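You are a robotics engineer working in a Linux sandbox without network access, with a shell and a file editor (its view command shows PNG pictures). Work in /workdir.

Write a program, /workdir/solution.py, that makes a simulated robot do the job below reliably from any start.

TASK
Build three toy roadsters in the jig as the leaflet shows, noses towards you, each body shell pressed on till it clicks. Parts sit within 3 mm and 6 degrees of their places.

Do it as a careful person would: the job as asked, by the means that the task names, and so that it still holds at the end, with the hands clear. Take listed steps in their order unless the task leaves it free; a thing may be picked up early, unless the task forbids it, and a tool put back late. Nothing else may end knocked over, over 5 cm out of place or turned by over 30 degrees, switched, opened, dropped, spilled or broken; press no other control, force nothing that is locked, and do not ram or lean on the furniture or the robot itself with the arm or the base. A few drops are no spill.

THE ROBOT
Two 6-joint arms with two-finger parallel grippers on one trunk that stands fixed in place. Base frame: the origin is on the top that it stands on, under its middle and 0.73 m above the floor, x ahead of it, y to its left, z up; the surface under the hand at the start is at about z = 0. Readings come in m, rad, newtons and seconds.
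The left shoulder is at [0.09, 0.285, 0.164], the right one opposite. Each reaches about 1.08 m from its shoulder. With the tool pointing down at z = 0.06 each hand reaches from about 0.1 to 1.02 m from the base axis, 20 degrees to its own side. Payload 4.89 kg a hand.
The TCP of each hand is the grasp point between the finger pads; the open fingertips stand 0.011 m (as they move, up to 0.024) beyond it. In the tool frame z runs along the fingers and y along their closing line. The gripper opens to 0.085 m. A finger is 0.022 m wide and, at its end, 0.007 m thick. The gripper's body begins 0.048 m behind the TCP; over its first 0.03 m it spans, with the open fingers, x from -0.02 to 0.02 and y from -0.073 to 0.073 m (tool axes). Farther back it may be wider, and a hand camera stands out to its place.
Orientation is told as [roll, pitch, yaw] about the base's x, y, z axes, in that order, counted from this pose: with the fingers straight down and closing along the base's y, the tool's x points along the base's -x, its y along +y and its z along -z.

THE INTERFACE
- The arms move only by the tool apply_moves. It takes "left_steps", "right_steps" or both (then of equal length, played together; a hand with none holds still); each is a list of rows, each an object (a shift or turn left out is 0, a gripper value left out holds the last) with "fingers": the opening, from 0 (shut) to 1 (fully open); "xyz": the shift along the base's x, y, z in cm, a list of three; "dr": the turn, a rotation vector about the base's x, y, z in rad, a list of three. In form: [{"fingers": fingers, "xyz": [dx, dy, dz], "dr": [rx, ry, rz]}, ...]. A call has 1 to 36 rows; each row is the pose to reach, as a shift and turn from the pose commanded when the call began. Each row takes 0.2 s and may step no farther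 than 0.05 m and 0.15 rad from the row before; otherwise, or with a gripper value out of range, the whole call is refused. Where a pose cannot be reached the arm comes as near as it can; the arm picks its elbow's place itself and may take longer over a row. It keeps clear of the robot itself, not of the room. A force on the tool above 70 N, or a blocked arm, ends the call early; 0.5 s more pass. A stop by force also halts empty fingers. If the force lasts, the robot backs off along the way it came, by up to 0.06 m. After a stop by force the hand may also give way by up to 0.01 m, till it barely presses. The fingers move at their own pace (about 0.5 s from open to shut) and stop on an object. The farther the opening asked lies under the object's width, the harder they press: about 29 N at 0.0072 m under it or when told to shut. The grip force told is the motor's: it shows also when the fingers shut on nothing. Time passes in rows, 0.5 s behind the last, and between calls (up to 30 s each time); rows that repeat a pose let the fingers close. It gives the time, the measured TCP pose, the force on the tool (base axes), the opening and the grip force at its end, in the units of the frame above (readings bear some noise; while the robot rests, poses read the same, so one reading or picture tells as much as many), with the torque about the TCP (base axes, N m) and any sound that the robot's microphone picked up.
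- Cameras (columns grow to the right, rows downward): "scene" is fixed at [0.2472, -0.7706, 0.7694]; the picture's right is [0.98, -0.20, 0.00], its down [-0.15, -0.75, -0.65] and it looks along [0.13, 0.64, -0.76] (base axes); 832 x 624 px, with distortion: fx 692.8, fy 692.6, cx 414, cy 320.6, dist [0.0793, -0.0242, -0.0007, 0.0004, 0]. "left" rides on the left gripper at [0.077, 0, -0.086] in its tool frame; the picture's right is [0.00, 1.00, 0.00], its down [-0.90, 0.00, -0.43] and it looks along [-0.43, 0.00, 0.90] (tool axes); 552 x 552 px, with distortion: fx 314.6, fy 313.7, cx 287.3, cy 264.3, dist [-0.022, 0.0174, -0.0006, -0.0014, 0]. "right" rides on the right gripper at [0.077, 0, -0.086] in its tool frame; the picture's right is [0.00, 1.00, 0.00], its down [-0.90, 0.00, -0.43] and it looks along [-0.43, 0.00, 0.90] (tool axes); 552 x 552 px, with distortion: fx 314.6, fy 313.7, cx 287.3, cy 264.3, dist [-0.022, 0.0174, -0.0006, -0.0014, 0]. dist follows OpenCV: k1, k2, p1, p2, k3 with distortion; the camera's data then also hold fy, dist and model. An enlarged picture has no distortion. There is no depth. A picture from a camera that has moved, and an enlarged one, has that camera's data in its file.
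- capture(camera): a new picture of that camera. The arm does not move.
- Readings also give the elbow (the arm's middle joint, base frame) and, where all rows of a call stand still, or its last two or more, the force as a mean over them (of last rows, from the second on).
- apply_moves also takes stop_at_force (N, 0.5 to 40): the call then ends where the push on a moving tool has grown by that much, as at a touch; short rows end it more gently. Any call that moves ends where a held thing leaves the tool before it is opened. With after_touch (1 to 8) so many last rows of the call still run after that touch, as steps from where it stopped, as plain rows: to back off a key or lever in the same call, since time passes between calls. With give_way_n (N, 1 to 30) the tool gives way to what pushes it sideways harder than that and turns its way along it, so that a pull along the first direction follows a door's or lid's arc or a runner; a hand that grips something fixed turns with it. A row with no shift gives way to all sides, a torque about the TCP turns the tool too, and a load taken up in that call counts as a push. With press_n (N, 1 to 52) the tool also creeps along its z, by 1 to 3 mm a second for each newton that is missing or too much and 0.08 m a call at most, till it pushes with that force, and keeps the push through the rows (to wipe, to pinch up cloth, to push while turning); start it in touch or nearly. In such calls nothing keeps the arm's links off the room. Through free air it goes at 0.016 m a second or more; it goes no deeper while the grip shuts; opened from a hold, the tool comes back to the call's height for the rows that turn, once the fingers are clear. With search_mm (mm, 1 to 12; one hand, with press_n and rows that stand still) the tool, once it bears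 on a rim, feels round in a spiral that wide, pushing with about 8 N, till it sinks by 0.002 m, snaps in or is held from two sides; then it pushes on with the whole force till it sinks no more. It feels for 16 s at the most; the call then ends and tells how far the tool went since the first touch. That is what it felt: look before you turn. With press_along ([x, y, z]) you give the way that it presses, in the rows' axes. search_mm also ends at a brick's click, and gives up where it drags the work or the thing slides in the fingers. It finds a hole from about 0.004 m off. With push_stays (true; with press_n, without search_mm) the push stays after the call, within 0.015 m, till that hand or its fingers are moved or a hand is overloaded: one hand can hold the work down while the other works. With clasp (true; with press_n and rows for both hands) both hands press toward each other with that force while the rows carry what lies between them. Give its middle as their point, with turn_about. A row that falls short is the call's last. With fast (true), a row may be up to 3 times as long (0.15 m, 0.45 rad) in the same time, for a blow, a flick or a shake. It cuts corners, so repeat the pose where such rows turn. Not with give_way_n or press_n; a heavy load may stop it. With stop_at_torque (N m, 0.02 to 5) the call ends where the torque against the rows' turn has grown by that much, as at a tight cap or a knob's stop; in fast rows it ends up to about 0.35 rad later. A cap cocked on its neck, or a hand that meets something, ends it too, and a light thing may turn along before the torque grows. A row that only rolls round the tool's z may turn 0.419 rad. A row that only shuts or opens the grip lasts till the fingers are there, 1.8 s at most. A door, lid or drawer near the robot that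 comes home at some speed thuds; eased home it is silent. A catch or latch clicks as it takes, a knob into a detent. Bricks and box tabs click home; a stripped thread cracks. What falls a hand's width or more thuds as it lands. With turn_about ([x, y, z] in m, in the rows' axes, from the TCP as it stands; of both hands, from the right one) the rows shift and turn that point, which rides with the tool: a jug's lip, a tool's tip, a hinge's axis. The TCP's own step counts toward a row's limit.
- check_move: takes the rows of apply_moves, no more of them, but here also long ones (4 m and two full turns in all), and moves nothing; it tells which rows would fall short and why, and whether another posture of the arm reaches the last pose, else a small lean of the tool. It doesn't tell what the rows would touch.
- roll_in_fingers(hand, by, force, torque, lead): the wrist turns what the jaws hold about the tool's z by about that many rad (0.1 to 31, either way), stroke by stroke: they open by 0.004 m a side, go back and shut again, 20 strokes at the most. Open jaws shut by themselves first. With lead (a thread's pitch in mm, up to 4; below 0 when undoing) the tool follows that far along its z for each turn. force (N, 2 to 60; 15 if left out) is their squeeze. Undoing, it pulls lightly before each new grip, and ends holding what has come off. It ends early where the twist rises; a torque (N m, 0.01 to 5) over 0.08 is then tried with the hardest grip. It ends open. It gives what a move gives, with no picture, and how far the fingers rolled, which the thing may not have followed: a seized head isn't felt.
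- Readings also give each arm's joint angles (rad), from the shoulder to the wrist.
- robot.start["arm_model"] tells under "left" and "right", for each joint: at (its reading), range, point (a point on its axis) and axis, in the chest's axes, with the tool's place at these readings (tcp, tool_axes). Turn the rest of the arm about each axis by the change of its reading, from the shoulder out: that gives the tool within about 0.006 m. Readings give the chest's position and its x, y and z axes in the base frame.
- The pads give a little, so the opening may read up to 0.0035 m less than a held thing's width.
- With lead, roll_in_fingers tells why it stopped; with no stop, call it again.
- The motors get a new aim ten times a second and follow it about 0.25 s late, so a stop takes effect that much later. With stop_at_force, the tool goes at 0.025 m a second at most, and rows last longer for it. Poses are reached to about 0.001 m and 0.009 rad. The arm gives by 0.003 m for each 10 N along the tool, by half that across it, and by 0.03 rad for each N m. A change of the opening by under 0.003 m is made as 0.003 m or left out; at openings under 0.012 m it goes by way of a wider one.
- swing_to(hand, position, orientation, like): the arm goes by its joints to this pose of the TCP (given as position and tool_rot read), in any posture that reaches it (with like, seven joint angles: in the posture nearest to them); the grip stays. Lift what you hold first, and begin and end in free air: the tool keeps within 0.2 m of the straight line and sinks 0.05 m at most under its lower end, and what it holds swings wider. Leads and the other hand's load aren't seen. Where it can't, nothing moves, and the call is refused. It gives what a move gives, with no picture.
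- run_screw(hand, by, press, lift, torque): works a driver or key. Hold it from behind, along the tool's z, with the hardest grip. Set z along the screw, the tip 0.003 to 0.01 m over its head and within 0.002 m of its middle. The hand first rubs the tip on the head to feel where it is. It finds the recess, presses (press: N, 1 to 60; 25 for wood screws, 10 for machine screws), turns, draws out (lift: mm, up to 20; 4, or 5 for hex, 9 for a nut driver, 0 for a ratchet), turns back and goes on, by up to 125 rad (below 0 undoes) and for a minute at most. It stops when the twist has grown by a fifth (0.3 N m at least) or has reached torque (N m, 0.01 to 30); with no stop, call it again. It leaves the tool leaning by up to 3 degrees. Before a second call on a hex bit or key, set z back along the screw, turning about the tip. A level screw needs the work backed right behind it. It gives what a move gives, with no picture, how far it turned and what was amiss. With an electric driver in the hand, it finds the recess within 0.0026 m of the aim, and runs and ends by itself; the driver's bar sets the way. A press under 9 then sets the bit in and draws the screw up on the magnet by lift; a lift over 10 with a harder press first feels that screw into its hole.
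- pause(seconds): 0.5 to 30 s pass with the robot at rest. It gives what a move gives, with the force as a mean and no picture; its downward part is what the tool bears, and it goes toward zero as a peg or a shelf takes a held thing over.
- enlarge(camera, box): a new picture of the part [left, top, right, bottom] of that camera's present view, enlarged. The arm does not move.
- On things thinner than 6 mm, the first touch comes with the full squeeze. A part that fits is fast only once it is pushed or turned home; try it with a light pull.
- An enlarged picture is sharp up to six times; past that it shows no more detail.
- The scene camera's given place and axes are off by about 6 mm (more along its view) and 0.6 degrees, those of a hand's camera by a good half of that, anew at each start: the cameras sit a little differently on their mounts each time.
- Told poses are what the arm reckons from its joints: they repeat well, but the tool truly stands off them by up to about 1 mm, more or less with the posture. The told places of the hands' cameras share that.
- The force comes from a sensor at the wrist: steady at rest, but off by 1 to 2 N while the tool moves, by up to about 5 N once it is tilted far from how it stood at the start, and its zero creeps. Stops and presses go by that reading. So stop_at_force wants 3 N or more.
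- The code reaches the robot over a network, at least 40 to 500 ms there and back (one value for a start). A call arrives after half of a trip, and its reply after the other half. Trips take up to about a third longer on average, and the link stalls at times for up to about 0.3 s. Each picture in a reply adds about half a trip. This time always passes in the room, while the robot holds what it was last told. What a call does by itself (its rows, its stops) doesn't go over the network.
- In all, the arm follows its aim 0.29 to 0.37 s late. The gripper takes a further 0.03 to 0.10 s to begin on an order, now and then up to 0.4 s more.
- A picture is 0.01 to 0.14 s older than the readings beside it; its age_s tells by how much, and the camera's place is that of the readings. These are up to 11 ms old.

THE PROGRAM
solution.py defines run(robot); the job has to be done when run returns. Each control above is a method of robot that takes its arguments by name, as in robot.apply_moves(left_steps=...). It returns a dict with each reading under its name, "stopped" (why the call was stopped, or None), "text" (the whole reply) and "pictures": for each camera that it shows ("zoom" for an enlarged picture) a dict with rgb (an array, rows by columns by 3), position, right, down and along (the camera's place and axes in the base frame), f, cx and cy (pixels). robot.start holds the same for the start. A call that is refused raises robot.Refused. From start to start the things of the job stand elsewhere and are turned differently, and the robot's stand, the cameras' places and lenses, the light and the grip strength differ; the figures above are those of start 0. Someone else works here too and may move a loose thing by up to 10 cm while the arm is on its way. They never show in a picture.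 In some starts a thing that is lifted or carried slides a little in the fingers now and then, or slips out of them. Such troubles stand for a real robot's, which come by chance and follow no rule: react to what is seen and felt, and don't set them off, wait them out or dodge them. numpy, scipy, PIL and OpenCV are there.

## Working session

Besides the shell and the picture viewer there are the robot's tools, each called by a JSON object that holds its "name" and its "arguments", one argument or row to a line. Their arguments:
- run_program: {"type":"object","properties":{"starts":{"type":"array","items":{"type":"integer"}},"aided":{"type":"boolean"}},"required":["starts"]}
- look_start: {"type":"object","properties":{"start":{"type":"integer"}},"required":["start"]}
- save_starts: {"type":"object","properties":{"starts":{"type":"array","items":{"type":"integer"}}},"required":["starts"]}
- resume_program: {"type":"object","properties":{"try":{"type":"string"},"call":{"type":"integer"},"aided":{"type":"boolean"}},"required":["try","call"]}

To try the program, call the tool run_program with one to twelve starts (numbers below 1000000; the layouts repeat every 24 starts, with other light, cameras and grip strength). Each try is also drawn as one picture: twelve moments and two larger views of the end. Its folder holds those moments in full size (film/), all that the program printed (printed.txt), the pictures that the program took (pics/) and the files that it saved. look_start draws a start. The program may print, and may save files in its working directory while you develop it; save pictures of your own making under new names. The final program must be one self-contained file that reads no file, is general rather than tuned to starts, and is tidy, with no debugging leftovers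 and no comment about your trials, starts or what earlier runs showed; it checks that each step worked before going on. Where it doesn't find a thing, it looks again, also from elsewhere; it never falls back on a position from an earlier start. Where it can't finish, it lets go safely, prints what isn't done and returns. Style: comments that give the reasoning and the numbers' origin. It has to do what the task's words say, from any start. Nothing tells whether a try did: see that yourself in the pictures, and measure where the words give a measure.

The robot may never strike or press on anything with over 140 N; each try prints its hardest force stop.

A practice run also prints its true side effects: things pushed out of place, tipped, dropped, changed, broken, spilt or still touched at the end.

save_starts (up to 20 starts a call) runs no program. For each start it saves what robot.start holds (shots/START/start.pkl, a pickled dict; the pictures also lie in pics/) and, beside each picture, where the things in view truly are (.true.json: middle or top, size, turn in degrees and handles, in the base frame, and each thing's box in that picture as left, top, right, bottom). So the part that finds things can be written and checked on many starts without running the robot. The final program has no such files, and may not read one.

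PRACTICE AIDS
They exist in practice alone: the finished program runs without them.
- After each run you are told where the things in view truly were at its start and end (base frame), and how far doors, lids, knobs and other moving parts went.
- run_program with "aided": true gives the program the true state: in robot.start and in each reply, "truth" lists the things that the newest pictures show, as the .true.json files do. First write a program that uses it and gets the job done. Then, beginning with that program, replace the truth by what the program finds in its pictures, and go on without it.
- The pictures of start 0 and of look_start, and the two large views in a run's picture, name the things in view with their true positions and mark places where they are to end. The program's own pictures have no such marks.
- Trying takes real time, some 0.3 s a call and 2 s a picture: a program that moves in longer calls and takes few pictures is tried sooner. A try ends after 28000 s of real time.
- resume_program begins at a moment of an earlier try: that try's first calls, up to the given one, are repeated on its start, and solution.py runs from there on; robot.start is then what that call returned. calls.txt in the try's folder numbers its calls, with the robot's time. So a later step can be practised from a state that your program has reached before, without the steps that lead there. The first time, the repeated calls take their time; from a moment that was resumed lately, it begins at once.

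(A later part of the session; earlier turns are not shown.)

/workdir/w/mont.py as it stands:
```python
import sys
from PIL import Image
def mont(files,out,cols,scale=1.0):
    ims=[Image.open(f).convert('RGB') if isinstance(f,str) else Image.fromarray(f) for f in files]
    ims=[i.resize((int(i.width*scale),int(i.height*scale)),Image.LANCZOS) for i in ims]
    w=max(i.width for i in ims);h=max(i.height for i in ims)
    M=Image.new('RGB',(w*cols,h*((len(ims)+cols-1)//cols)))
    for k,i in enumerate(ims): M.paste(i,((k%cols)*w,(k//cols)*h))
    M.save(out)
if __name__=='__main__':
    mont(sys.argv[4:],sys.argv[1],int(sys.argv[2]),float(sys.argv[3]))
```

View /workdir/w/m0.png

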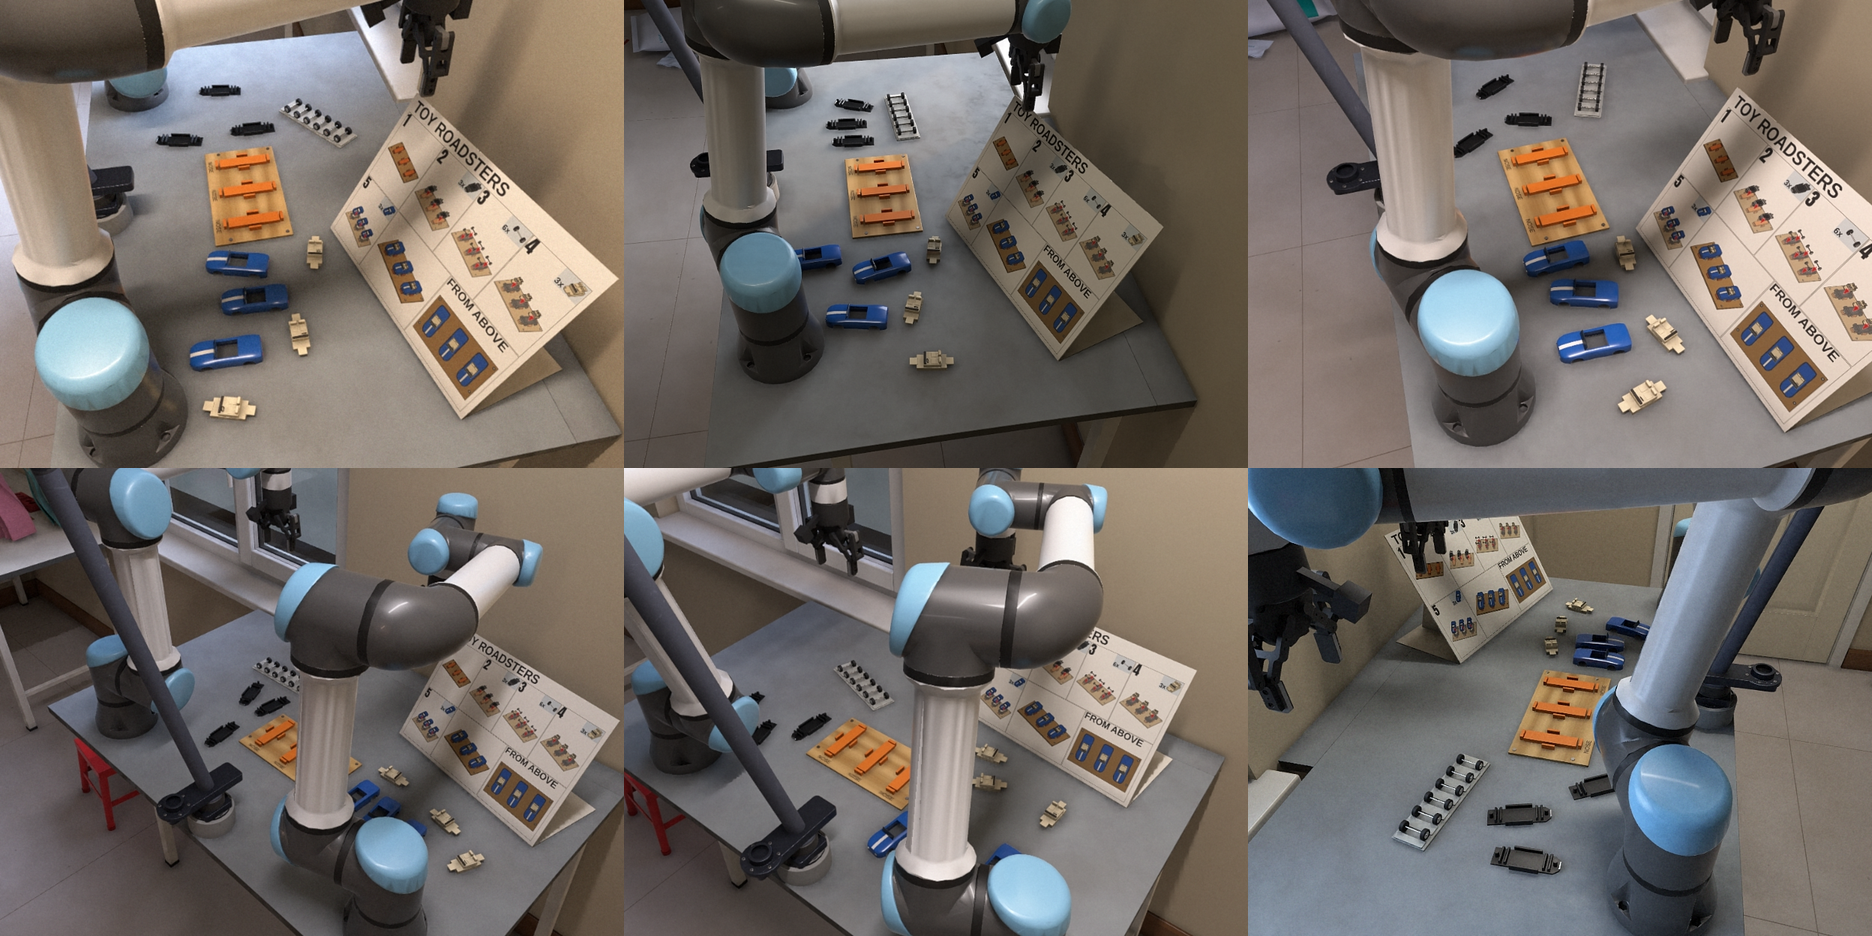

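View /workdir/w/m1.png

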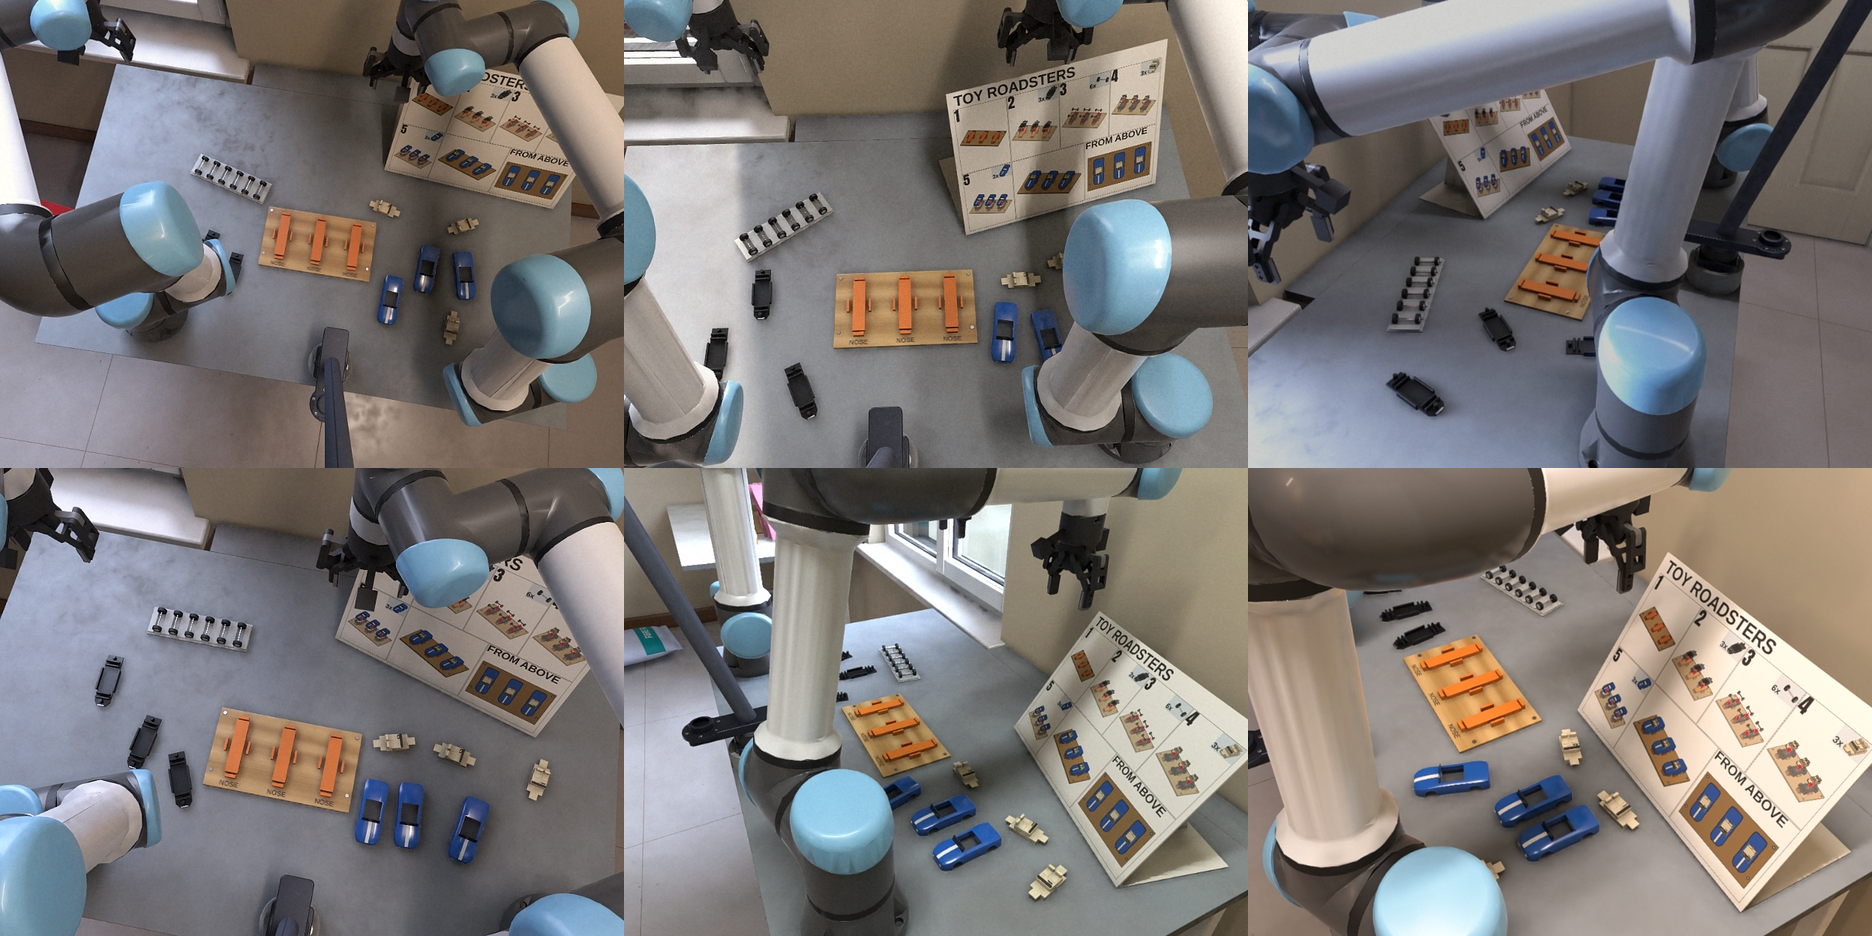

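```bash
cd /workdir; cat > solution.py <<'E'
def run(robot):
    for box in ([425,110,585,230],[570,65,730,185],[435,200,595,320],[580,160,740,280],[270,340,480,480],[200,470,300,570],[490,345,570,405],[460,395,560,495],[140,250,290,350]):
        r=robot.enlarge(camera='scene',box=box)
        print(r['text'], {k:(v if k!='rgb' else v.shape) for k,v in r['pictures']['zoom'].items()})
E
```

```text
(no output)
```

{"name": "run_program", "arguments": {
  "starts": [7],
  "aided": true
}}

```text
start 7: the program ran to its end; ended at 1 s after 9 calls; force stops 0; side effects: none; picture: runs/003_start7/film.png
truly, at the start (base frame, m): roadster chassis middle [0.127, 0.159, 0.007], turned -66.0 degrees; wheel axle middle [0.421, 0.281, 0.013], turned 33.0 degrees; wheel axle middle [0.439, 0.254, 0.013], turned 33.0 degrees; seat tub middle [0.323, -0.258, 0.013], turned 2.0 degrees; roadster chassis middle [0.316, 0.247, 0.007], turned -87.0 degrees; wheel axle middle [0.456, 0.228, 0.013], turned 33.0 degrees; wheel axle middle [0.474, 0.201, 0.013], turned 33.0 degrees; seat tub middle [0.362, -0.354, 0.013], turned 8.0 degrees; roadster chassis middle [0.2, 0.319, 0.007], turned -90.0 degrees; wheel axle middle [0.491, 0.174, 0.013], turned 33.0 degrees; wheel axle middle [0.509, 0.147, 0.013], turned 33.0 degrees; seat tub middle [0.361, -0.456, 0.013], turned -99.0 degrees; body shell middle [0.22, -0.216, 0.015], turned -99.0 degrees; body shell middle [0.201, -0.297, 0.015], turned -81.0 degrees; roadster leaflet middle [0.574, -0.336, 0.133], turned -75.0 degrees; axle rack middle [0.465, 0.215, 0.004], turned -57.0 degrees
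truly, at the end (base frame, m): roadster chassis middle [0.127, 0.159, 0.007], turned -66.0 degrees; wheel axle middle [0.421, 0.281, 0.013], turned 33.0 degrees; wheel axle middle [0.439, 0.254, 0.013], turned 33.0 degrees; seat tub middle [0.323, -0.258, 0.013], turned 2.0 degrees; roadster chassis middle [0.316, 0.247, 0.007], turned -87.0 degrees; wheel axle middle [0.456, 0.228, 0.013], turned 33.0 degrees; wheel axle middle [0.474, 0.201, 0.013], turned 33.0 degrees; seat tub middle [0.362, -0.354, 0.013], turned 8.0 degrees; roadster chassis middle [0.2, 0.319, 0.007], turned -90.0 degrees; wheel axle middle [0.491, 0.174, 0.013], turned 33.0 degrees; wheel axle middle [0.509, 0.147, 0.013], turned 33.0 degrees; seat tub middle [0.361, -0.456, 0.013], turned -99.0 degrees; body shell middle [0.22, -0.216, 0.015], turned -99.0 degrees; body shell middle [0.201, -0.297, 0.015], turned -81.0 degrees; roadster leaflet middle [0.574, -0.336, 0.133], turned -75.0 degrees; axle rack middle [0.465, 0.215, 0.004], turned -57.0 degrees
, 'age_s': 0.042, 'rgb': (627, 832, 3)}
5.27 times; it has an f, cx and cy of its own {'position': array([-0.1109, -0.0768,  1.0699]), 'right': array([-0.0371, -0.9993,  0.    ]), 'down': array([-0.8961,  0.0333, -0.4426]), 'along': array([ 0.4423, -0.0164, -0.8967]), 'f': 4098.7, 'cx': -810.6, 'cy': 1331.0, 'age_s': 0.024, 'rgb': (627, 832, 3)}
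5.22 times; it has an f, cx and cy of its own {'position': array([-0.1109, -0.0768,  1.0699]), 'right': array([-0.0371, -0.9993,  0.    ]), 'down': array([-0.8961,  0.0333, -0.4426]), 'along': array([ 0.4423, -0.0164, -0.8967]), 'f': 4064.0, 'cx': -109.6, 'cy': 629.3, 'age_s': 0.027, 'rgb': (627, 832, 3)}
5.25 times; it has an f, cx and cy of its own {'position': array([-0.1109, -0.0768,  1.0699]), 'right': array([-0.0371, -0.9993,  0.    ]), 'down': array([-0.8961,  0.0333, -0.4426]), 'along': array([ 0.4423, -0.0164, -0.8967]), 'f': 4084.8, 'cx': -861.2, 'cy': 837.0, 'age_s': 0.043, 'rgb': (627, 832, 3)}
3.97 times; it has an f, cx and cy of its own {'position': array([-0.1109, -0.0768,  1.0699]), 'right': array([-0.0371, -0.9993,  0.    ]), 'down': array([-0.8961,  0.0333, -0.4426]), 'along': array([ 0.4423, -0.0164, -0.8967]), 'f': 3088.0, 'cx': 570.1, 'cy': -40.3, 'age_s': 0.036, 'rgb': (627, 832, 3)}
6.33 times; it has an f, cx and cy of its own {'position': array([-0.1109, -0.0768,  1.0699]), 'right': array([-0.0371, -0.9993,  0.    ]), 'down': array([-0.8961,  0.0333, -0.4426]), 'along': array([ 0.4423, -0.0164, -0.8967]), 'f': 4925.8, 'cx': 1446.1, 'cy': -939.4, 'age_s': 0.019, 'rgb': (627, 832, 3)}
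10.46 times; it has an f, cx and cy of its own {'position': array([-0.1109, -0.0768,  1.0699]), 'right': array([-0.0371, -0.9993,  0.    ]), 'down': array([-0.8961,  0.0333, -0.4426]), 'along': array([ 0.4423, -0.0164, -0.8967]), 'f': 8136.2, 'cx': -794.0, 'cy': -254.8, 'age_s': 0.045, 'rgb': (627, 832, 3)}
6.30 times; it has an f, cx and cy of its own {'position': array([-0.1109, -0.0768,  1.0699]), 'right': array([-0.0371, -0.9993,  0.    ]), 'down': array([-0.8961,  0.0333, -0.4426]), 'along': array([ 0.4423, -0.0164, -0.8967]), 'f': 4897.8, 'cx': -186.3, 'cy': -467.3, 'age_s': 0.038, 'rgb': (627, 832, 3)}
5.62 times; it has an f, cx and cy of its own {'position': array([-0.1109, -0.0768,  1.0699]), 'right': array([-0.0371, -0.9993,  0.    ]), 'down': array([-0.8961,  0.0333, -0.4426]), 'along': array([ 0.4423, -0.0164, -0.8967]), 'f': 4375.2, 'cx': 1527.3, 'cy': 428.9, 'age_s': 0.044, 'rgb': (627, 832, 3)}
```

```bash
cd /workdir; ls -R runs/003_start7; head -c 1500 runs/003_start7/printed.txt; cat runs/003_start7/calls.txt; P=runs/003_start7/pics; python3 w/mont.py w/a.png 2 1 $(ls $P/*zoom*.png | head -4); python3 w/mont.py w/b.png 3 0.8 $(ls $P/*zoom*.png | tail -5)
```

```text
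runs/003_start7:
calls.txt
film
film.png
pics
printed.txt
solution.py

runs/003_start7/film:
00_0s.png
01_0s.png
02_0s.png
03_0s.png
04_0s.png
05_0s.png
06_1s.png
07_1s.png
08_1s.png
09_1s.png
10_1s.png
11_1s.png

runs/003_start7/pics:
000_left.json
000_left.png
000_right.json
000_right.png
000_scene.json
000_scene.png
001_zoom.json
001_zoom.png
002_zoom.json
002_zoom.png
003_zoom.json
003_zoom.png
004_zoom.json
004_zoom.png
005_zoom.json
005_zoom.png
006_zoom.json
006_zoom.png
007_zoom.json
007_zoom.png
008_zoom.json
008_zoom.png
009_zoom.json
009_zoom.png
5.23 times; it has an f, cx and cy of its own {'position': array([-0.1109, -0.0768,  1.0699]), 'right': array([-0.0371, -0.9993,  0.    ]), 'down': array([-0.8961,  0.0333, -0.4426]), 'along': array([ 0.4423, -0.0164, -0.8967]), 'f': 4066.1, 'cx': -57.2, 'cy': 1096.2, 'age_s': 0.042, 'rgb': (627, 832, 3)}
5.27 times; it has an f, cx and cy of its own {'position': array([-0.1109, -0.0768,  1.0699]), 'right': array([-0.0371, -0.9993,  0.    ]), 'down': array([-0.8961,  0.0333, -0.4426]), 'along': array([ 0.4423, -0.0164, -0.8967]), 'f': 4098.7, 'cx': -810.6, 'cy': 1331.0, 'age_s': 0.024, 'rgb': (627, 832, 3)}
5.22 times; it has an f, cx and cy of its own {'position': array([-0.1109, -0.0768,  1.0699]), 'right': array([-0.0371, -0.9993,  0.    ]), 'down': array([-0.8961,  0.0333, -0.4426]), 'along': array([ 0.4423, -0.0164, -0.8967]), 'f': 4064.0, 'cx': -109.6, 'cy': 629.3, 'age_s': 0.027, 'rgb': (627, 832, 3)}
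5.25 times; it has an f, cx and cy of its own {'position': array([-0.1109, -0.0768,  1.0699]), 'right': array([-0.0371, -0.9993,  0.    ]), 'down': array([-0.8961,  0.0333, -0.4426]), 'along': array([ 0.4423, -0.0164, -0.8967]), 'f': 4084.8, 'cx': -861.2, 'cy': 837.0, 'age_s': 0.043, 'rgb': (627, 832, 3)}
3.97 times; it has an f, cx and cy of its own {'position': array([-0.1109, -0.0768,  1.0699]), 'right': array([-0.0371, -0.9993,  0.    ]), 'down': array([-0.8961,  0.0333, -0.4426]), 'along': array([ 0.4423, -0.0164, -0.8967]), 'f': 3088.0, 'cx': 570.1, 'cy': -40.3, 'ag1 0.1 s enlarge
2 0.2 s enlarge
3 0.4 s enlarge
4 0.6 s enlarge
5 0.7 s enlarge
6 0.9 s enlarge
7 1.0 s enlarge
8 1.2 s enlarge
9 1.3 s enlarge
```

View /workdir/w/a.png

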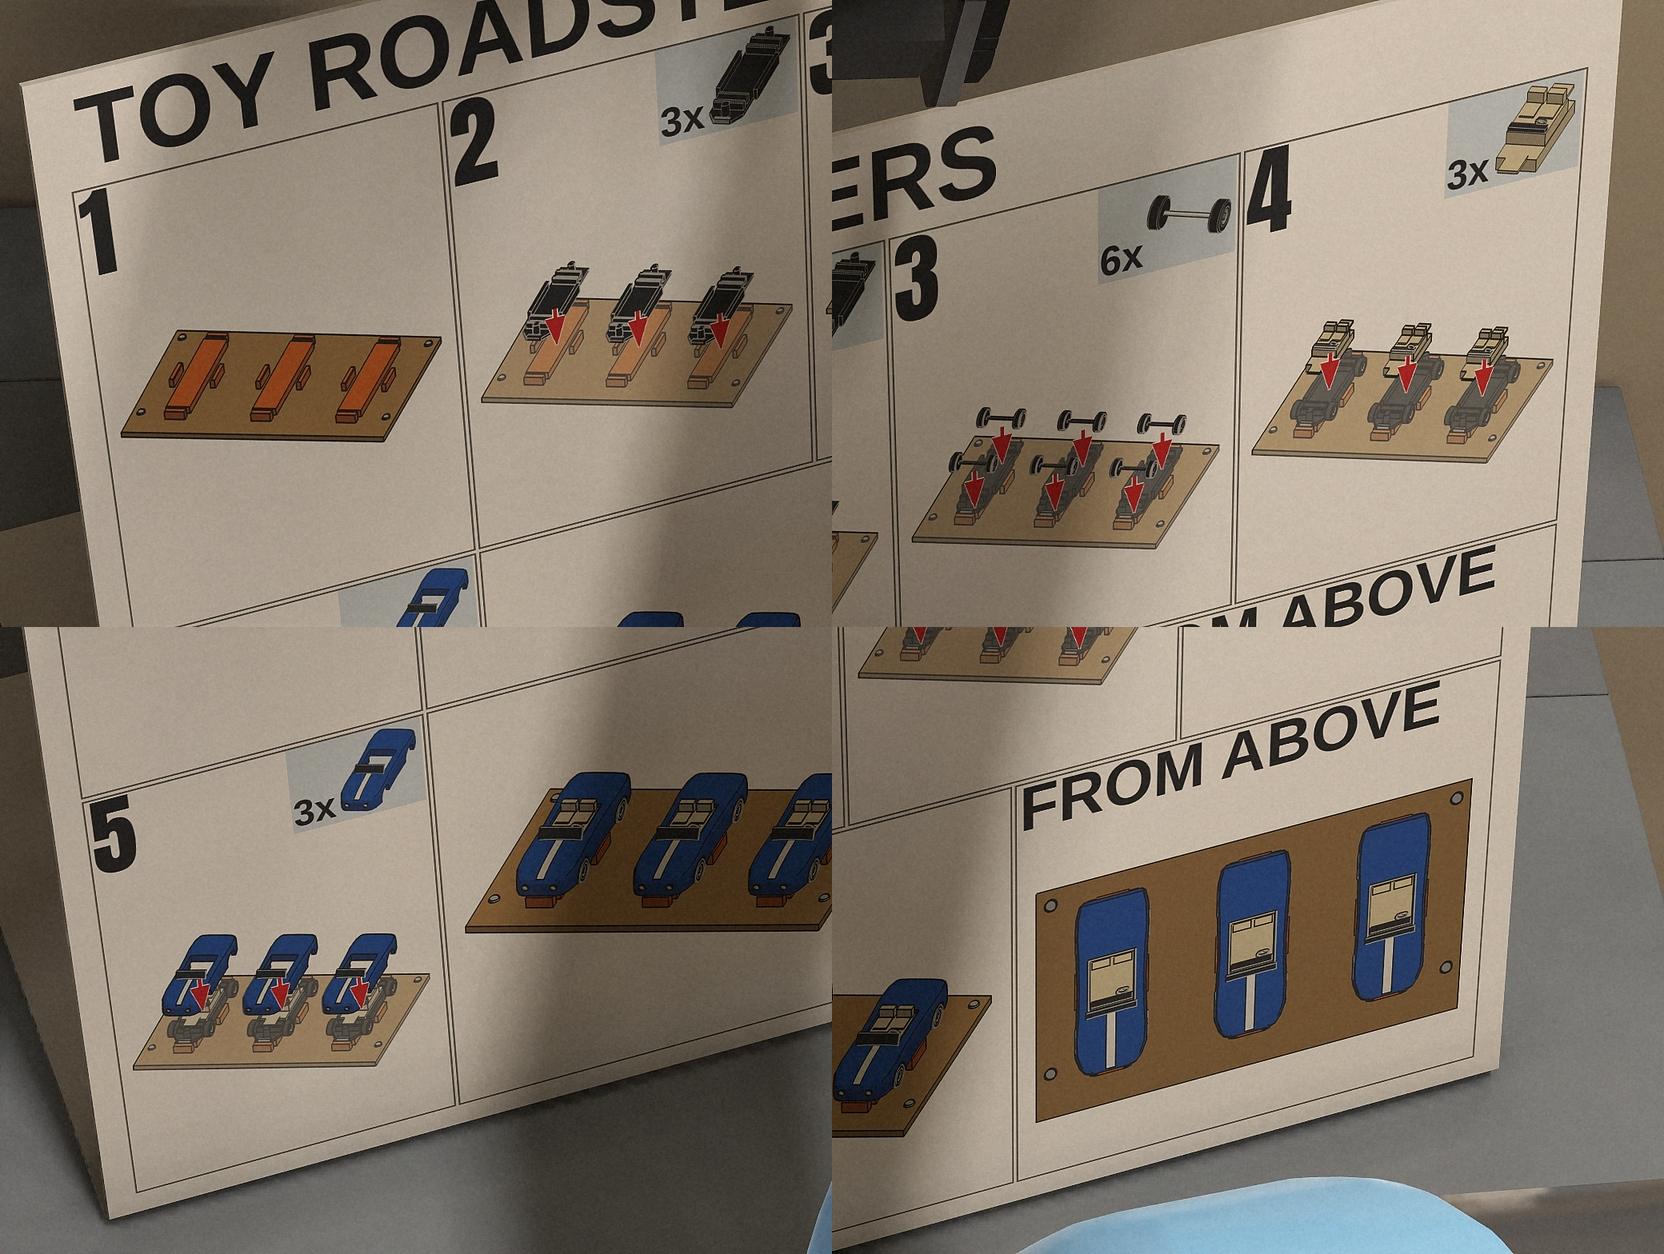

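View /workdir/w/b.png

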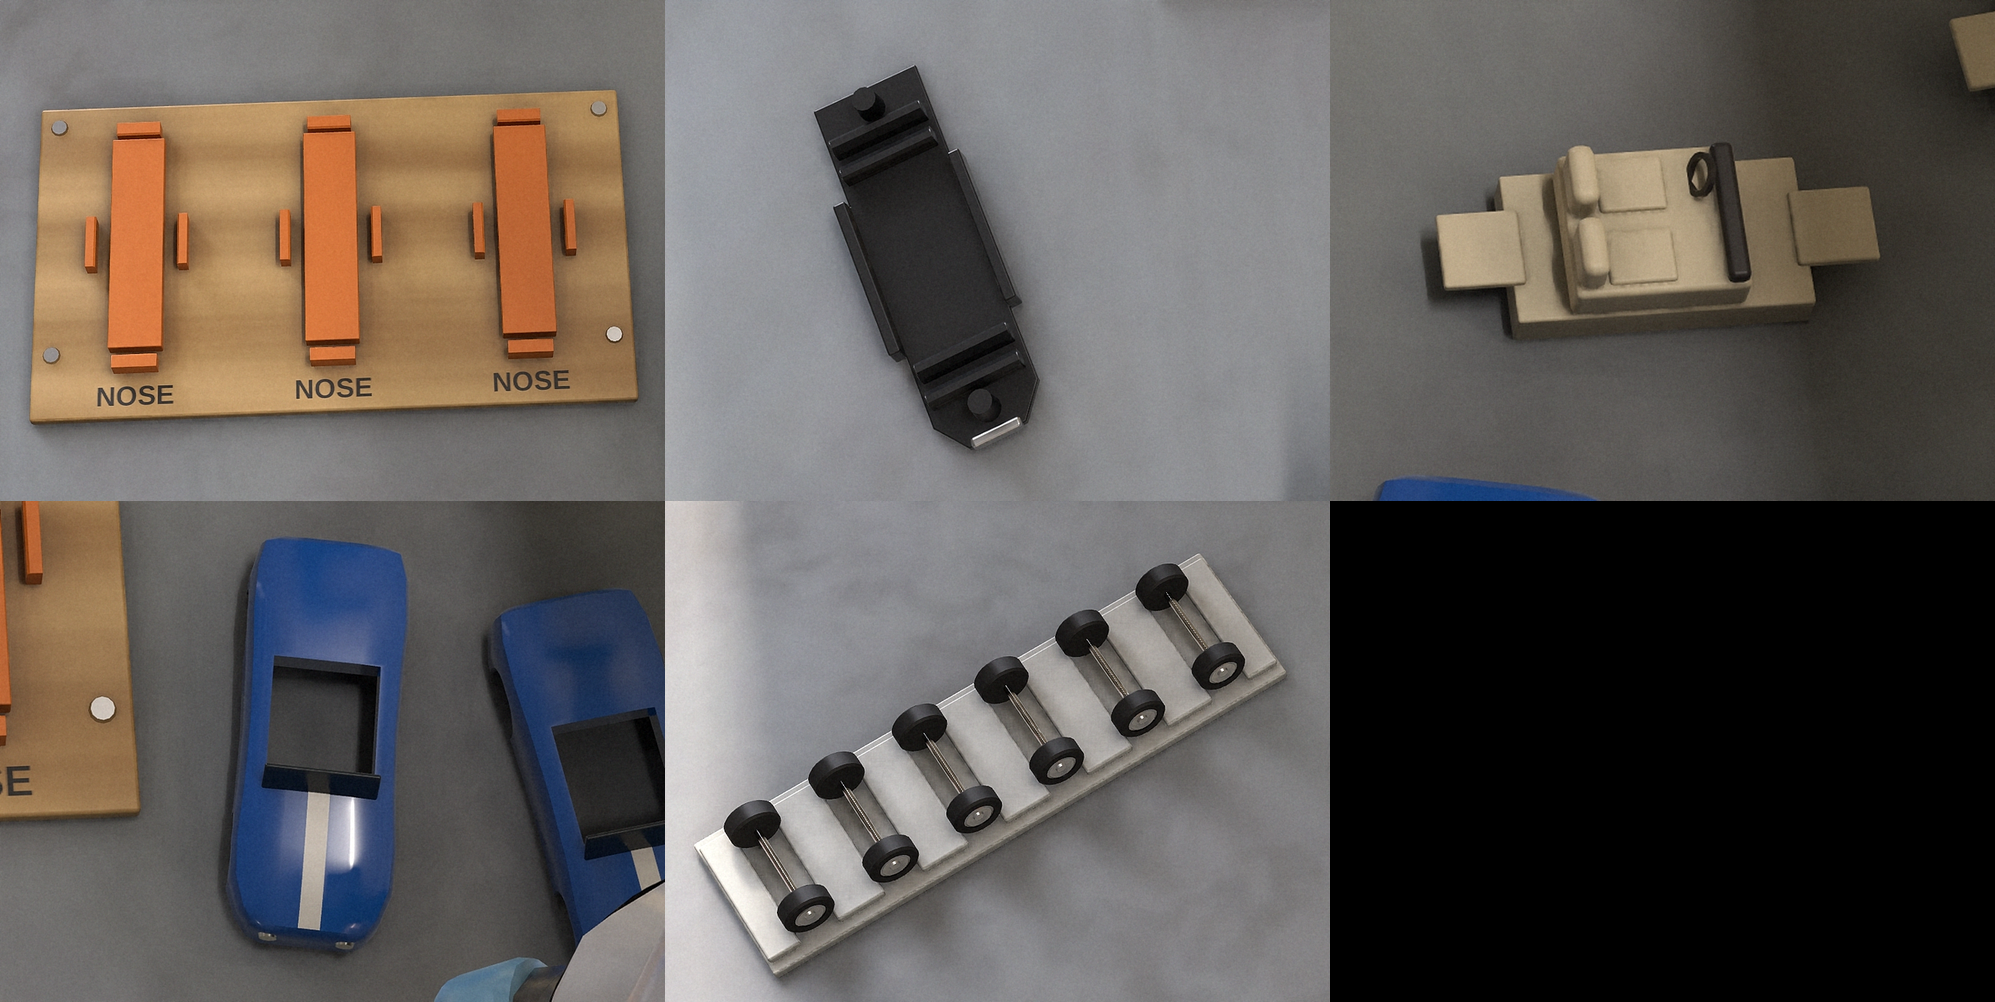

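```bash
cd /workdir; python3 w/mont.py w/m2.png 4 0.56 $(for i in $(seq 12 23); do echo shots/$i/pics/000_scene.png; done); python3 - <<'E'
import pickle,numpy as np
from scipy.spatial.transform import Rotation as R
for s in range(0,24,2):
    d=pickle.load(open(f'/workdir/shots/{s}/start.pkl','rb'))
    for h in ['left','right']:
        p=d['pictures'][h]
        Rt=R.from_euler('xyz',d[h+'_tool_rot']).as_matrix()@np.diag([-1,1,-1])
        print(s,h,p['rgb'].shape,p['f'],p.get('fy'),p['cx'],p['cy'],p.get('dist'),np.round(Rt.T@(p['position']-d[h+'_position']),4),np.round(Rt.T@p['along'],3),np.round(Rt.T@p['right'],3),p['rgb'].mean((0,1)).round())
E
```

```text
0 left (552, 552, 3) 314.6 313.7 287.3 264.3 [-0.022   0.0174 -0.0006 -0.0014  0.    ] [ 0.0779 -0.0001 -0.0858] [-0.43  -0.     0.903] [0. 1. 0.] [145. 139. 143.]
0 right (552, 552, 3) 314.6 313.7 287.3 264.3 [-0.022   0.0174 -0.0006 -0.0014  0.    ] [ 0.0769 -0.0008 -0.0861] [-0.431  0.001  0.902] [ 0.001  1.    -0.   ] [126. 111.  98.]
2 left (552, 552, 3) 314.6 313.7 287.3 264.3 [-0.022   0.0174 -0.0006 -0.0014  0.    ] [ 0.0755 -0.0012 -0.0856] [-0.431 -0.001  0.902] [0.    1.    0.001] [107. 106. 109.]
2 right (552, 552, 3) 314.6 313.7 287.3 264.3 [-0.022   0.0174 -0.0006 -0.0014  0.    ] [ 0.0762  0.0002 -0.0859] [-0.431 -0.001  0.902] [0.001 1.    0.001] [112. 105. 100.]
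4 left (552, 552, 3) 314.6 313.7 287.3 264.3 [-0.022   0.0174 -0.0006 -0.0014  0.    ] [ 0.0781 -0.0001 -0.086 ] [-0.431 -0.002  0.902] [-0.002  1.     0.001] [93. 88. 82.]
4 right (552, 552, 3) 314.6 313.7 287.3 264.3 [-0.022   0.0174 -0.0006 -0.0014  0.    ] [ 0.077  -0.0006 -0.0865] [-0.43  -0.001  0.903] [-0.001  1.     0.   ] [105.  97.  91.]
6 left (552, 552, 3) 314.6 313.7 287.3 264.3 [-0.022   0.0174 -0.0006 -0.0014  0.    ] [ 0.0755 -0.001  -0.0857] [-0.43   0.     0.903] [-0.002  1.    -0.001] [ 96.  98. 106.]
6 right (552, 552, 3) 314.6 313.7 287.3 264.3 [-0.022   0.0174 -0.0006 -0.0014  0.    ] [ 0.0758  0.0003 -0.0862] [-0.431  0.001  0.902] [-0.     1.    -0.001] [92. 83. 75.]
8 left (552, 552, 3) 314.6 313.7 287.3 264.3 [-0.022   0.0174 -0.0006 -0.0014  0.    ] [ 0.0756 -0.0007 -0.0854] [-0.43  -0.001  0.903] [-0.     1.     0.001] [137. 139. 151.]
8 right (552, 552, 3) 314.6 313.7 287.3 264.3 [-0.022   0.0174 -0.0006 -0.0014  0.    ] [ 0.076   0.0005 -0.0865] [-0.429 -0.001  0.903] [-0.001  1.     0.001] [126. 122. 120.]
10 left (552, 552, 3) 314.6 313.7 287.3 264.3 [-0.022   0.0174 -0.0006 -0.0014  0.    ] [ 0.076  0.001 -0.086] [-0.43  -0.002  0.903] [-0.     1.     0.001] [124. 126. 129.]
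10 right (552, 552, 3) 314.6 313.7 287.3 264.3 [-0.022   0.0174 -0.0006 -0.0014  0.    ] [ 0.0769  0.0005 -0.0862] [-0.43  -0.     0.903] [0. 1. 0.] [102. 102.  97.]
12 left (552, 552, 3) 314.6 313.7 287.3 264.3 [-0.022   0.0174 -0.0006 -0.0014  0.    ] [ 0.0759  0.0014 -0.0857] [-0.431  0.     0.902] [-0.     1.    -0.001] [126. 120. 114.]
12 right (552, 552, 3) 314.6 313.7 287.3 264.3 [-0.022   0.0174 -0.0006 -0.0014  0.    ] [ 0.0771  0.0007 -0.0862] [-0.431  0.001  0.902] [ 0.001  1.    -0.001] [90. 77. 64.]
14 left (552, 552, 3) 314.6 313.7 287.3 264.3 [-0.022   0.0174 -0.0006 -0.0014  0.    ] [ 0.0752 -0.0011 -0.0859] [-0.431 -0.001  0.902] [0.    1.    0.001] [125. 122. 123.]
14 right (552, 552, 3) 314.6 313.7 287.3 264.3 [-0.022   0.0174 -0.0006 -0.0014  0.    ] [ 0.0756  0.0003 -0.0861] [-0.43  -0.     0.903] [0.    1.    0.001] [87. 80. 75.]
16 left (552, 552, 3) 314.6 313.7 287.3 264.3 [-0.022   0.0174 -0.0006 -0.0014  0.    ] [ 0.0757  0.001  -0.0855] [-0.431  0.001  0.902] [0.001 1.    0.   ] [111. 110. 115.]
16 right (552, 552, 3) 314.6 313.7 287.3 264.3 [-0.022   0.0174 -0.0006 -0.0014  0.    ] [ 0.077   0.0006 -0.0863] [-0.431  0.001  0.902] [ 0.001  1.    -0.001] [106.  97.  88.]
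18 left (552, 552, 3) 314.6 313.7 287.3 264.3 [-0.022   0.0174 -0.0006 -0.0014  0.    ] [ 0.0779 -0.001  -0.0858] [-0.431  0.001  0.902] [ 0.001  1.    -0.001] [108. 104. 103.]
18 right (552, 552, 3) 314.6 313.7 287.3 264.3 [-0.022   0.0174 -0.0006 -0.0014  0.    ] [ 0.0769 -0.0011 -0.0863] [-0.432  0.001  0.902] [ 0.  1. -0.] [111. 103.  98.]
20 left (552, 552, 3) 314.6 313.7 287.3 264.3 [-0.022   0.0174 -0.0006 -0.0014  0.    ] [ 0.0777 -0.0016 -0.0859] [-0.431  0.001  0.902] [ 0.001  1.    -0.   ] [127. 128. 134.]
20 right (552, 552, 3) 314.6 313.7 287.3 264.3 [-0.022   0.0174 -0.0006 -0.0014  0.    ] [ 0.0769 -0.0006 -0.0863] [-0.431  0.     0.902] [0.001 1.    0.   ] [85. 75. 62.]
22 left (552, 552, 3) 314.6 313.7 287.3 264.3 [-0.022   0.0174 -0.0006 -0.0014  0.    ] [ 0.0776 -0.0006 -0.0859] [-0.43  -0.002  0.903] [-0.001  1.     0.002] [125. 123. 122.]
22 right (552, 552, 3) 314.6 313.7 287.3 264.3 [-0.022   0.0174 -0.0006 -0.0014  0.    ] [ 0.0766 -0.0008 -0.0861] [-0.43   0.     0.903] [-0.002  1.    -0.001] [96. 88. 79.]
```

View /workdir/w/m2.png

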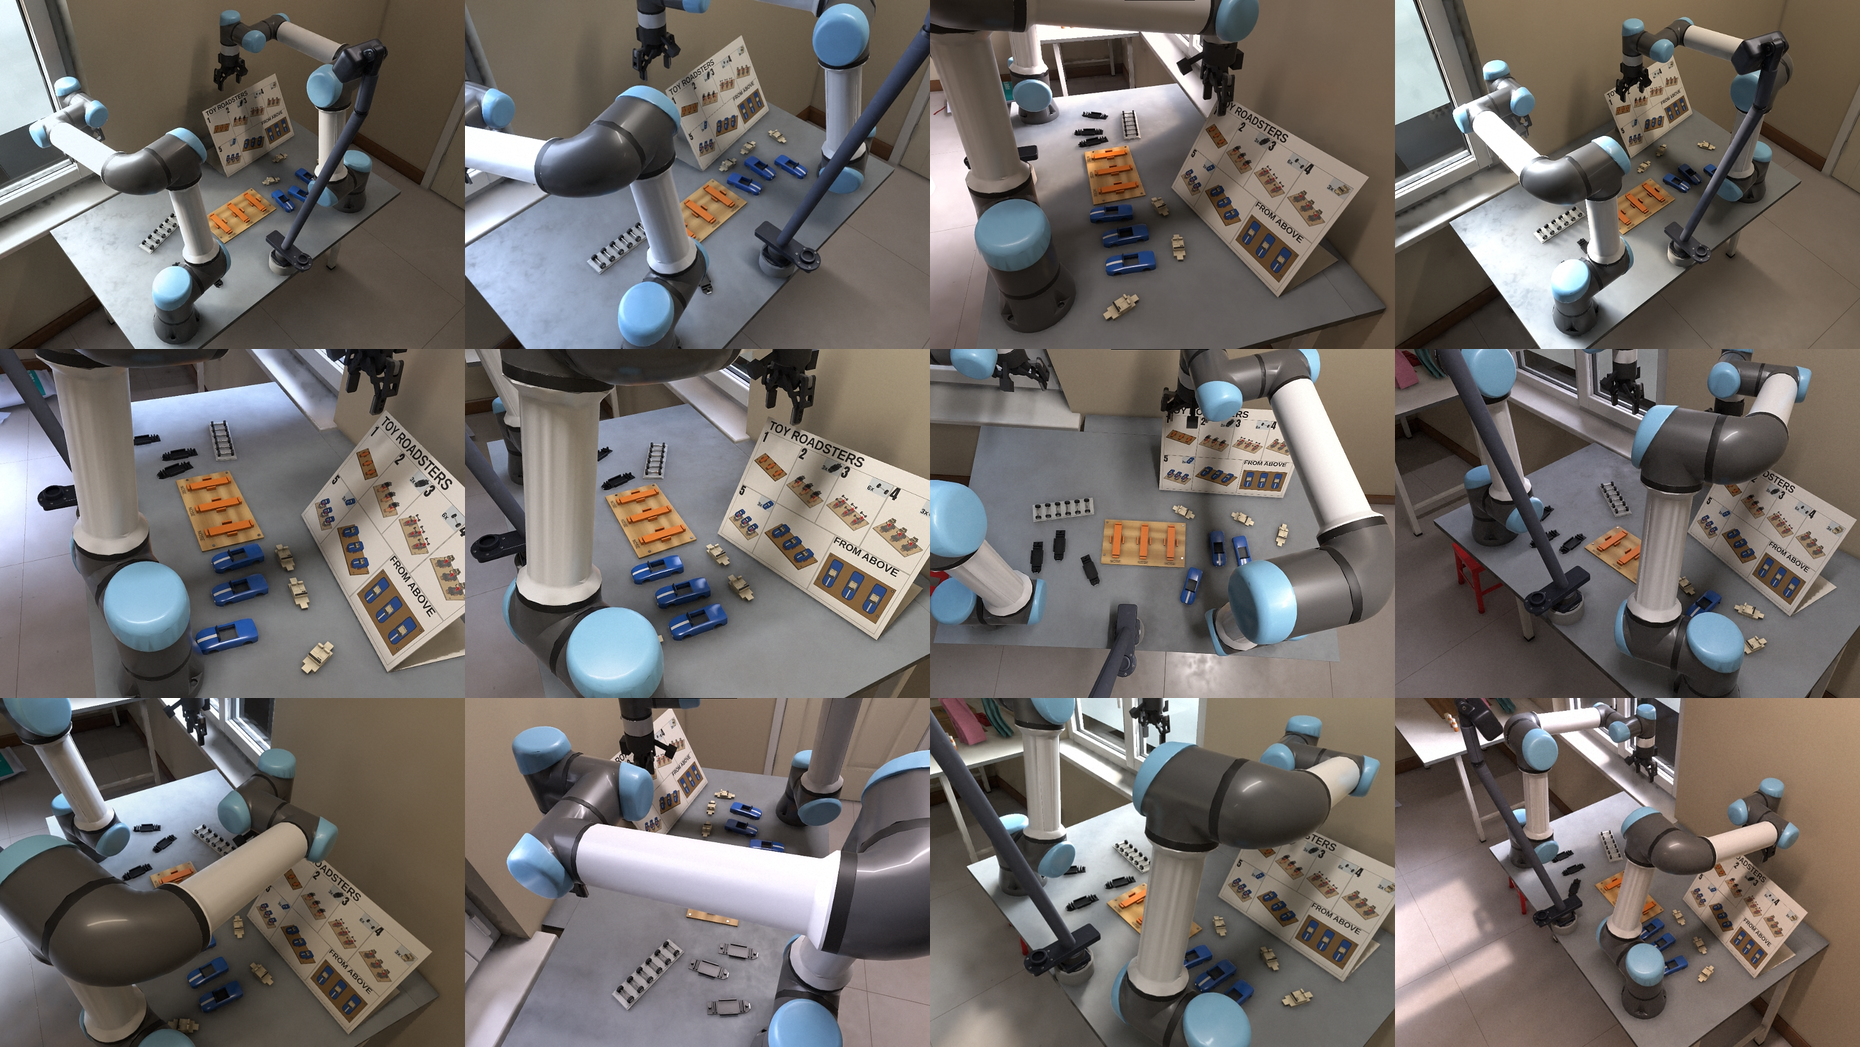

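```bash
cd /workdir; cat > w/lib0.py <<'E'
import numpy as np, time, pickle, cv2
from scipy.spatial.transform import Rotation as Rot
R0=np.diag([-1.,1,-1])
def Rz(a): return Rot.from_rotvec([0,0,a]).as_matrix()
def Ry(a): return Rot.from_rotvec([0,a,0]).as_matrix()
def Rx(a): return Rot.from_rotvec([a,0,0]).as_matrix()
class B:
    def __init__(s,robot):
        s.r=robot; s.last=dict(robot.start); s.log=[]
    def pose(s,h):
        return np.array(s.last[h+'_position']),Rot.from_euler('xyz',s.last[h+'_tool_rot']).as_matrix()@R0
    def rows(s,h,way,fingers=None,step=0.045,hold=0):
        p0,Ra=s.pose(h); rows=[]; pp,Rp=p0,Ra
        for p,R in way:
            p=np.array(p,float); rv=Rot.from_matrix(R@Rp.T).as_rotvec()
            n=max(1,int(np.ceil(max(np.linalg.norm(p-pp)/step,np.linalg.norm(rv)/0.14))))
            for k in range(1,n+1):
                row={'xyz':((pp+(p-pp)*k/n-p0)*100).tolist(),'dr':Rot.from_matrix(Rot.from_rotvec(rv*k/n).as_matrix()@Rp@Ra.T).as_rotvec().tolist()}
                if fingers is not None: row['fingers']=fingers
                rows.append(row)
            pp,Rp=p,R
        return rows+[rows[-1]]*hold
    def move(s,h,way,fingers=None,step=0.045,hold=0,**kw):
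        t=time.time()
        r=s.r.apply_moves(**{h+'_steps':s.rows(h,way,fingers,step,hold)},**kw)
        s.last.update(r)
        p,R=s.pose(h)
        print('move',h,np.round(way[-1][0],4),'err',np.round((p-way[-1][0])*1e3,1),np.round(Rot.from_matrix(R@way[-1][1].T).as_rotvec(),3),'F',r[h+'_ft_force'],'gap',r[h+'_finger_gap'],r['stopped'],list(r.get('pictures',{})),'t',r['clock'],round(time.time()-t,1))
        return r
    def zoom(s,h,pt,half):
        p,R=s.pose(h); c=p+R@[0.077,0,-0.086]
        A=np.array([[0,1,0],[-0.9025,0,-0.4307],[-0.4307,0,0.9025]])@R.T
        q=A@(np.array(pt)-c); u=287.3+314.6*q[0]/q[2]; v=264.3+314.6*q[1]/q[2]; w=min(275,max(46,314.6*half/q[2]))
        u=np.clip(u,w,552-w); v=np.clip(v,w,552-w)
        r=s.r.enlarge(camera=h,box=[int(u-w),int(v-w),int(u-w)+int(2*w),int(v-w)+int(2*w)])
        z=r['pictures']['zoom']
        s.log.append(dict(h=h,p=p,R=R,q=s.last[h+'_joint angles'],gap=s.last[h+'_finger_gap'],truth=r.get('truth'),**z))
        print('  zoom cam in tool',np.round(R.T@(z['position']-p),4),np.round(R.T@z['along'],4),z['rgb'].shape,z['f'])
        return r
    def save(s): pickle.dump(s.log,open('log.pkl','wb'))
E
cat w/lib0.py > solution.py; cat >> solution.py <<'E'
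def run(robot):
    b=B(robot)
    r=b.move('left',[([0.42,0.1,0.3],R0)])
    print(r['text']); print(r.keys())
    r=robot.capture(camera='left'); print(r['text'], r.keys(), r.get('truth'))
    r=robot.check_move(left_steps=[{'xyz':[-10,15,-28]},{'xyz':[-22,22,-28]}]); print(r)
    r=robot.check_move(left_steps=[{'xyz':[-10,-40,-28]},{'xyz':[-10,-65,-28]}]); print(r)
    J=[0.26,-0.035,0.01]
    for yaw in (0,-1.2,0.9):
        R=Rz(yaw)@R0
        b.move('left',[(np.array(J)+[0,0,0.13],R)])
        r=b.zoom('left',J,0.14)
    print(r['text'], r.keys())
    def around(h,c,views):
        for yaw,tilt,d in views:
            R=Rz(yaw)@Ry(-tilt)@R0
            p=np.array(c)-R[:,2]*d
            p0,_=b.pose(h)
            b.move(h,[(p0+[0,0,0.03],_),(p+[0,0,0.03],R),(p,R)])
            b.zoom(h,c,0.065)
    around('left',[0.26,0.04,0.01],[(0,0,0.06),(-1.57,0,0.06),(-1.57,0.6,0.07),(-0.7,0.4,0.07)])
    around('left',[0.316,0.247,0.007],[(0,0,0.06),(0,-0.44,0.06),(-1.52,0,0.06),(-1.52,0.7,0.08),(-2.4,0.4,0.06)])
    around('left',[0.456,0.228,0.013],[(0.576,0,0.06),(0.576,0.5,0.08),(-1,0,0.06),(-1,-0.44,0.06)])
    b.move('left',[([0.3,0.,0.15],R0)])
    around('left',[0.323,-0.258,0.013],[(0,0,0.06),(0,-0.44,0.07),(-1.57,0,0.06),(-1.57,0.6,0.08),(-0.7,0.4,0.07)])
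    around('left',[0.22,-0.216,0.015],[(-0.157,0,0.06),(-0.157,-0.44,0.07),(-1.73,0,0.06),(-1.73,0.7,0.08),(-2.4,0.4,0.07)])
    b.save()
E
```

```text
(no output)
```

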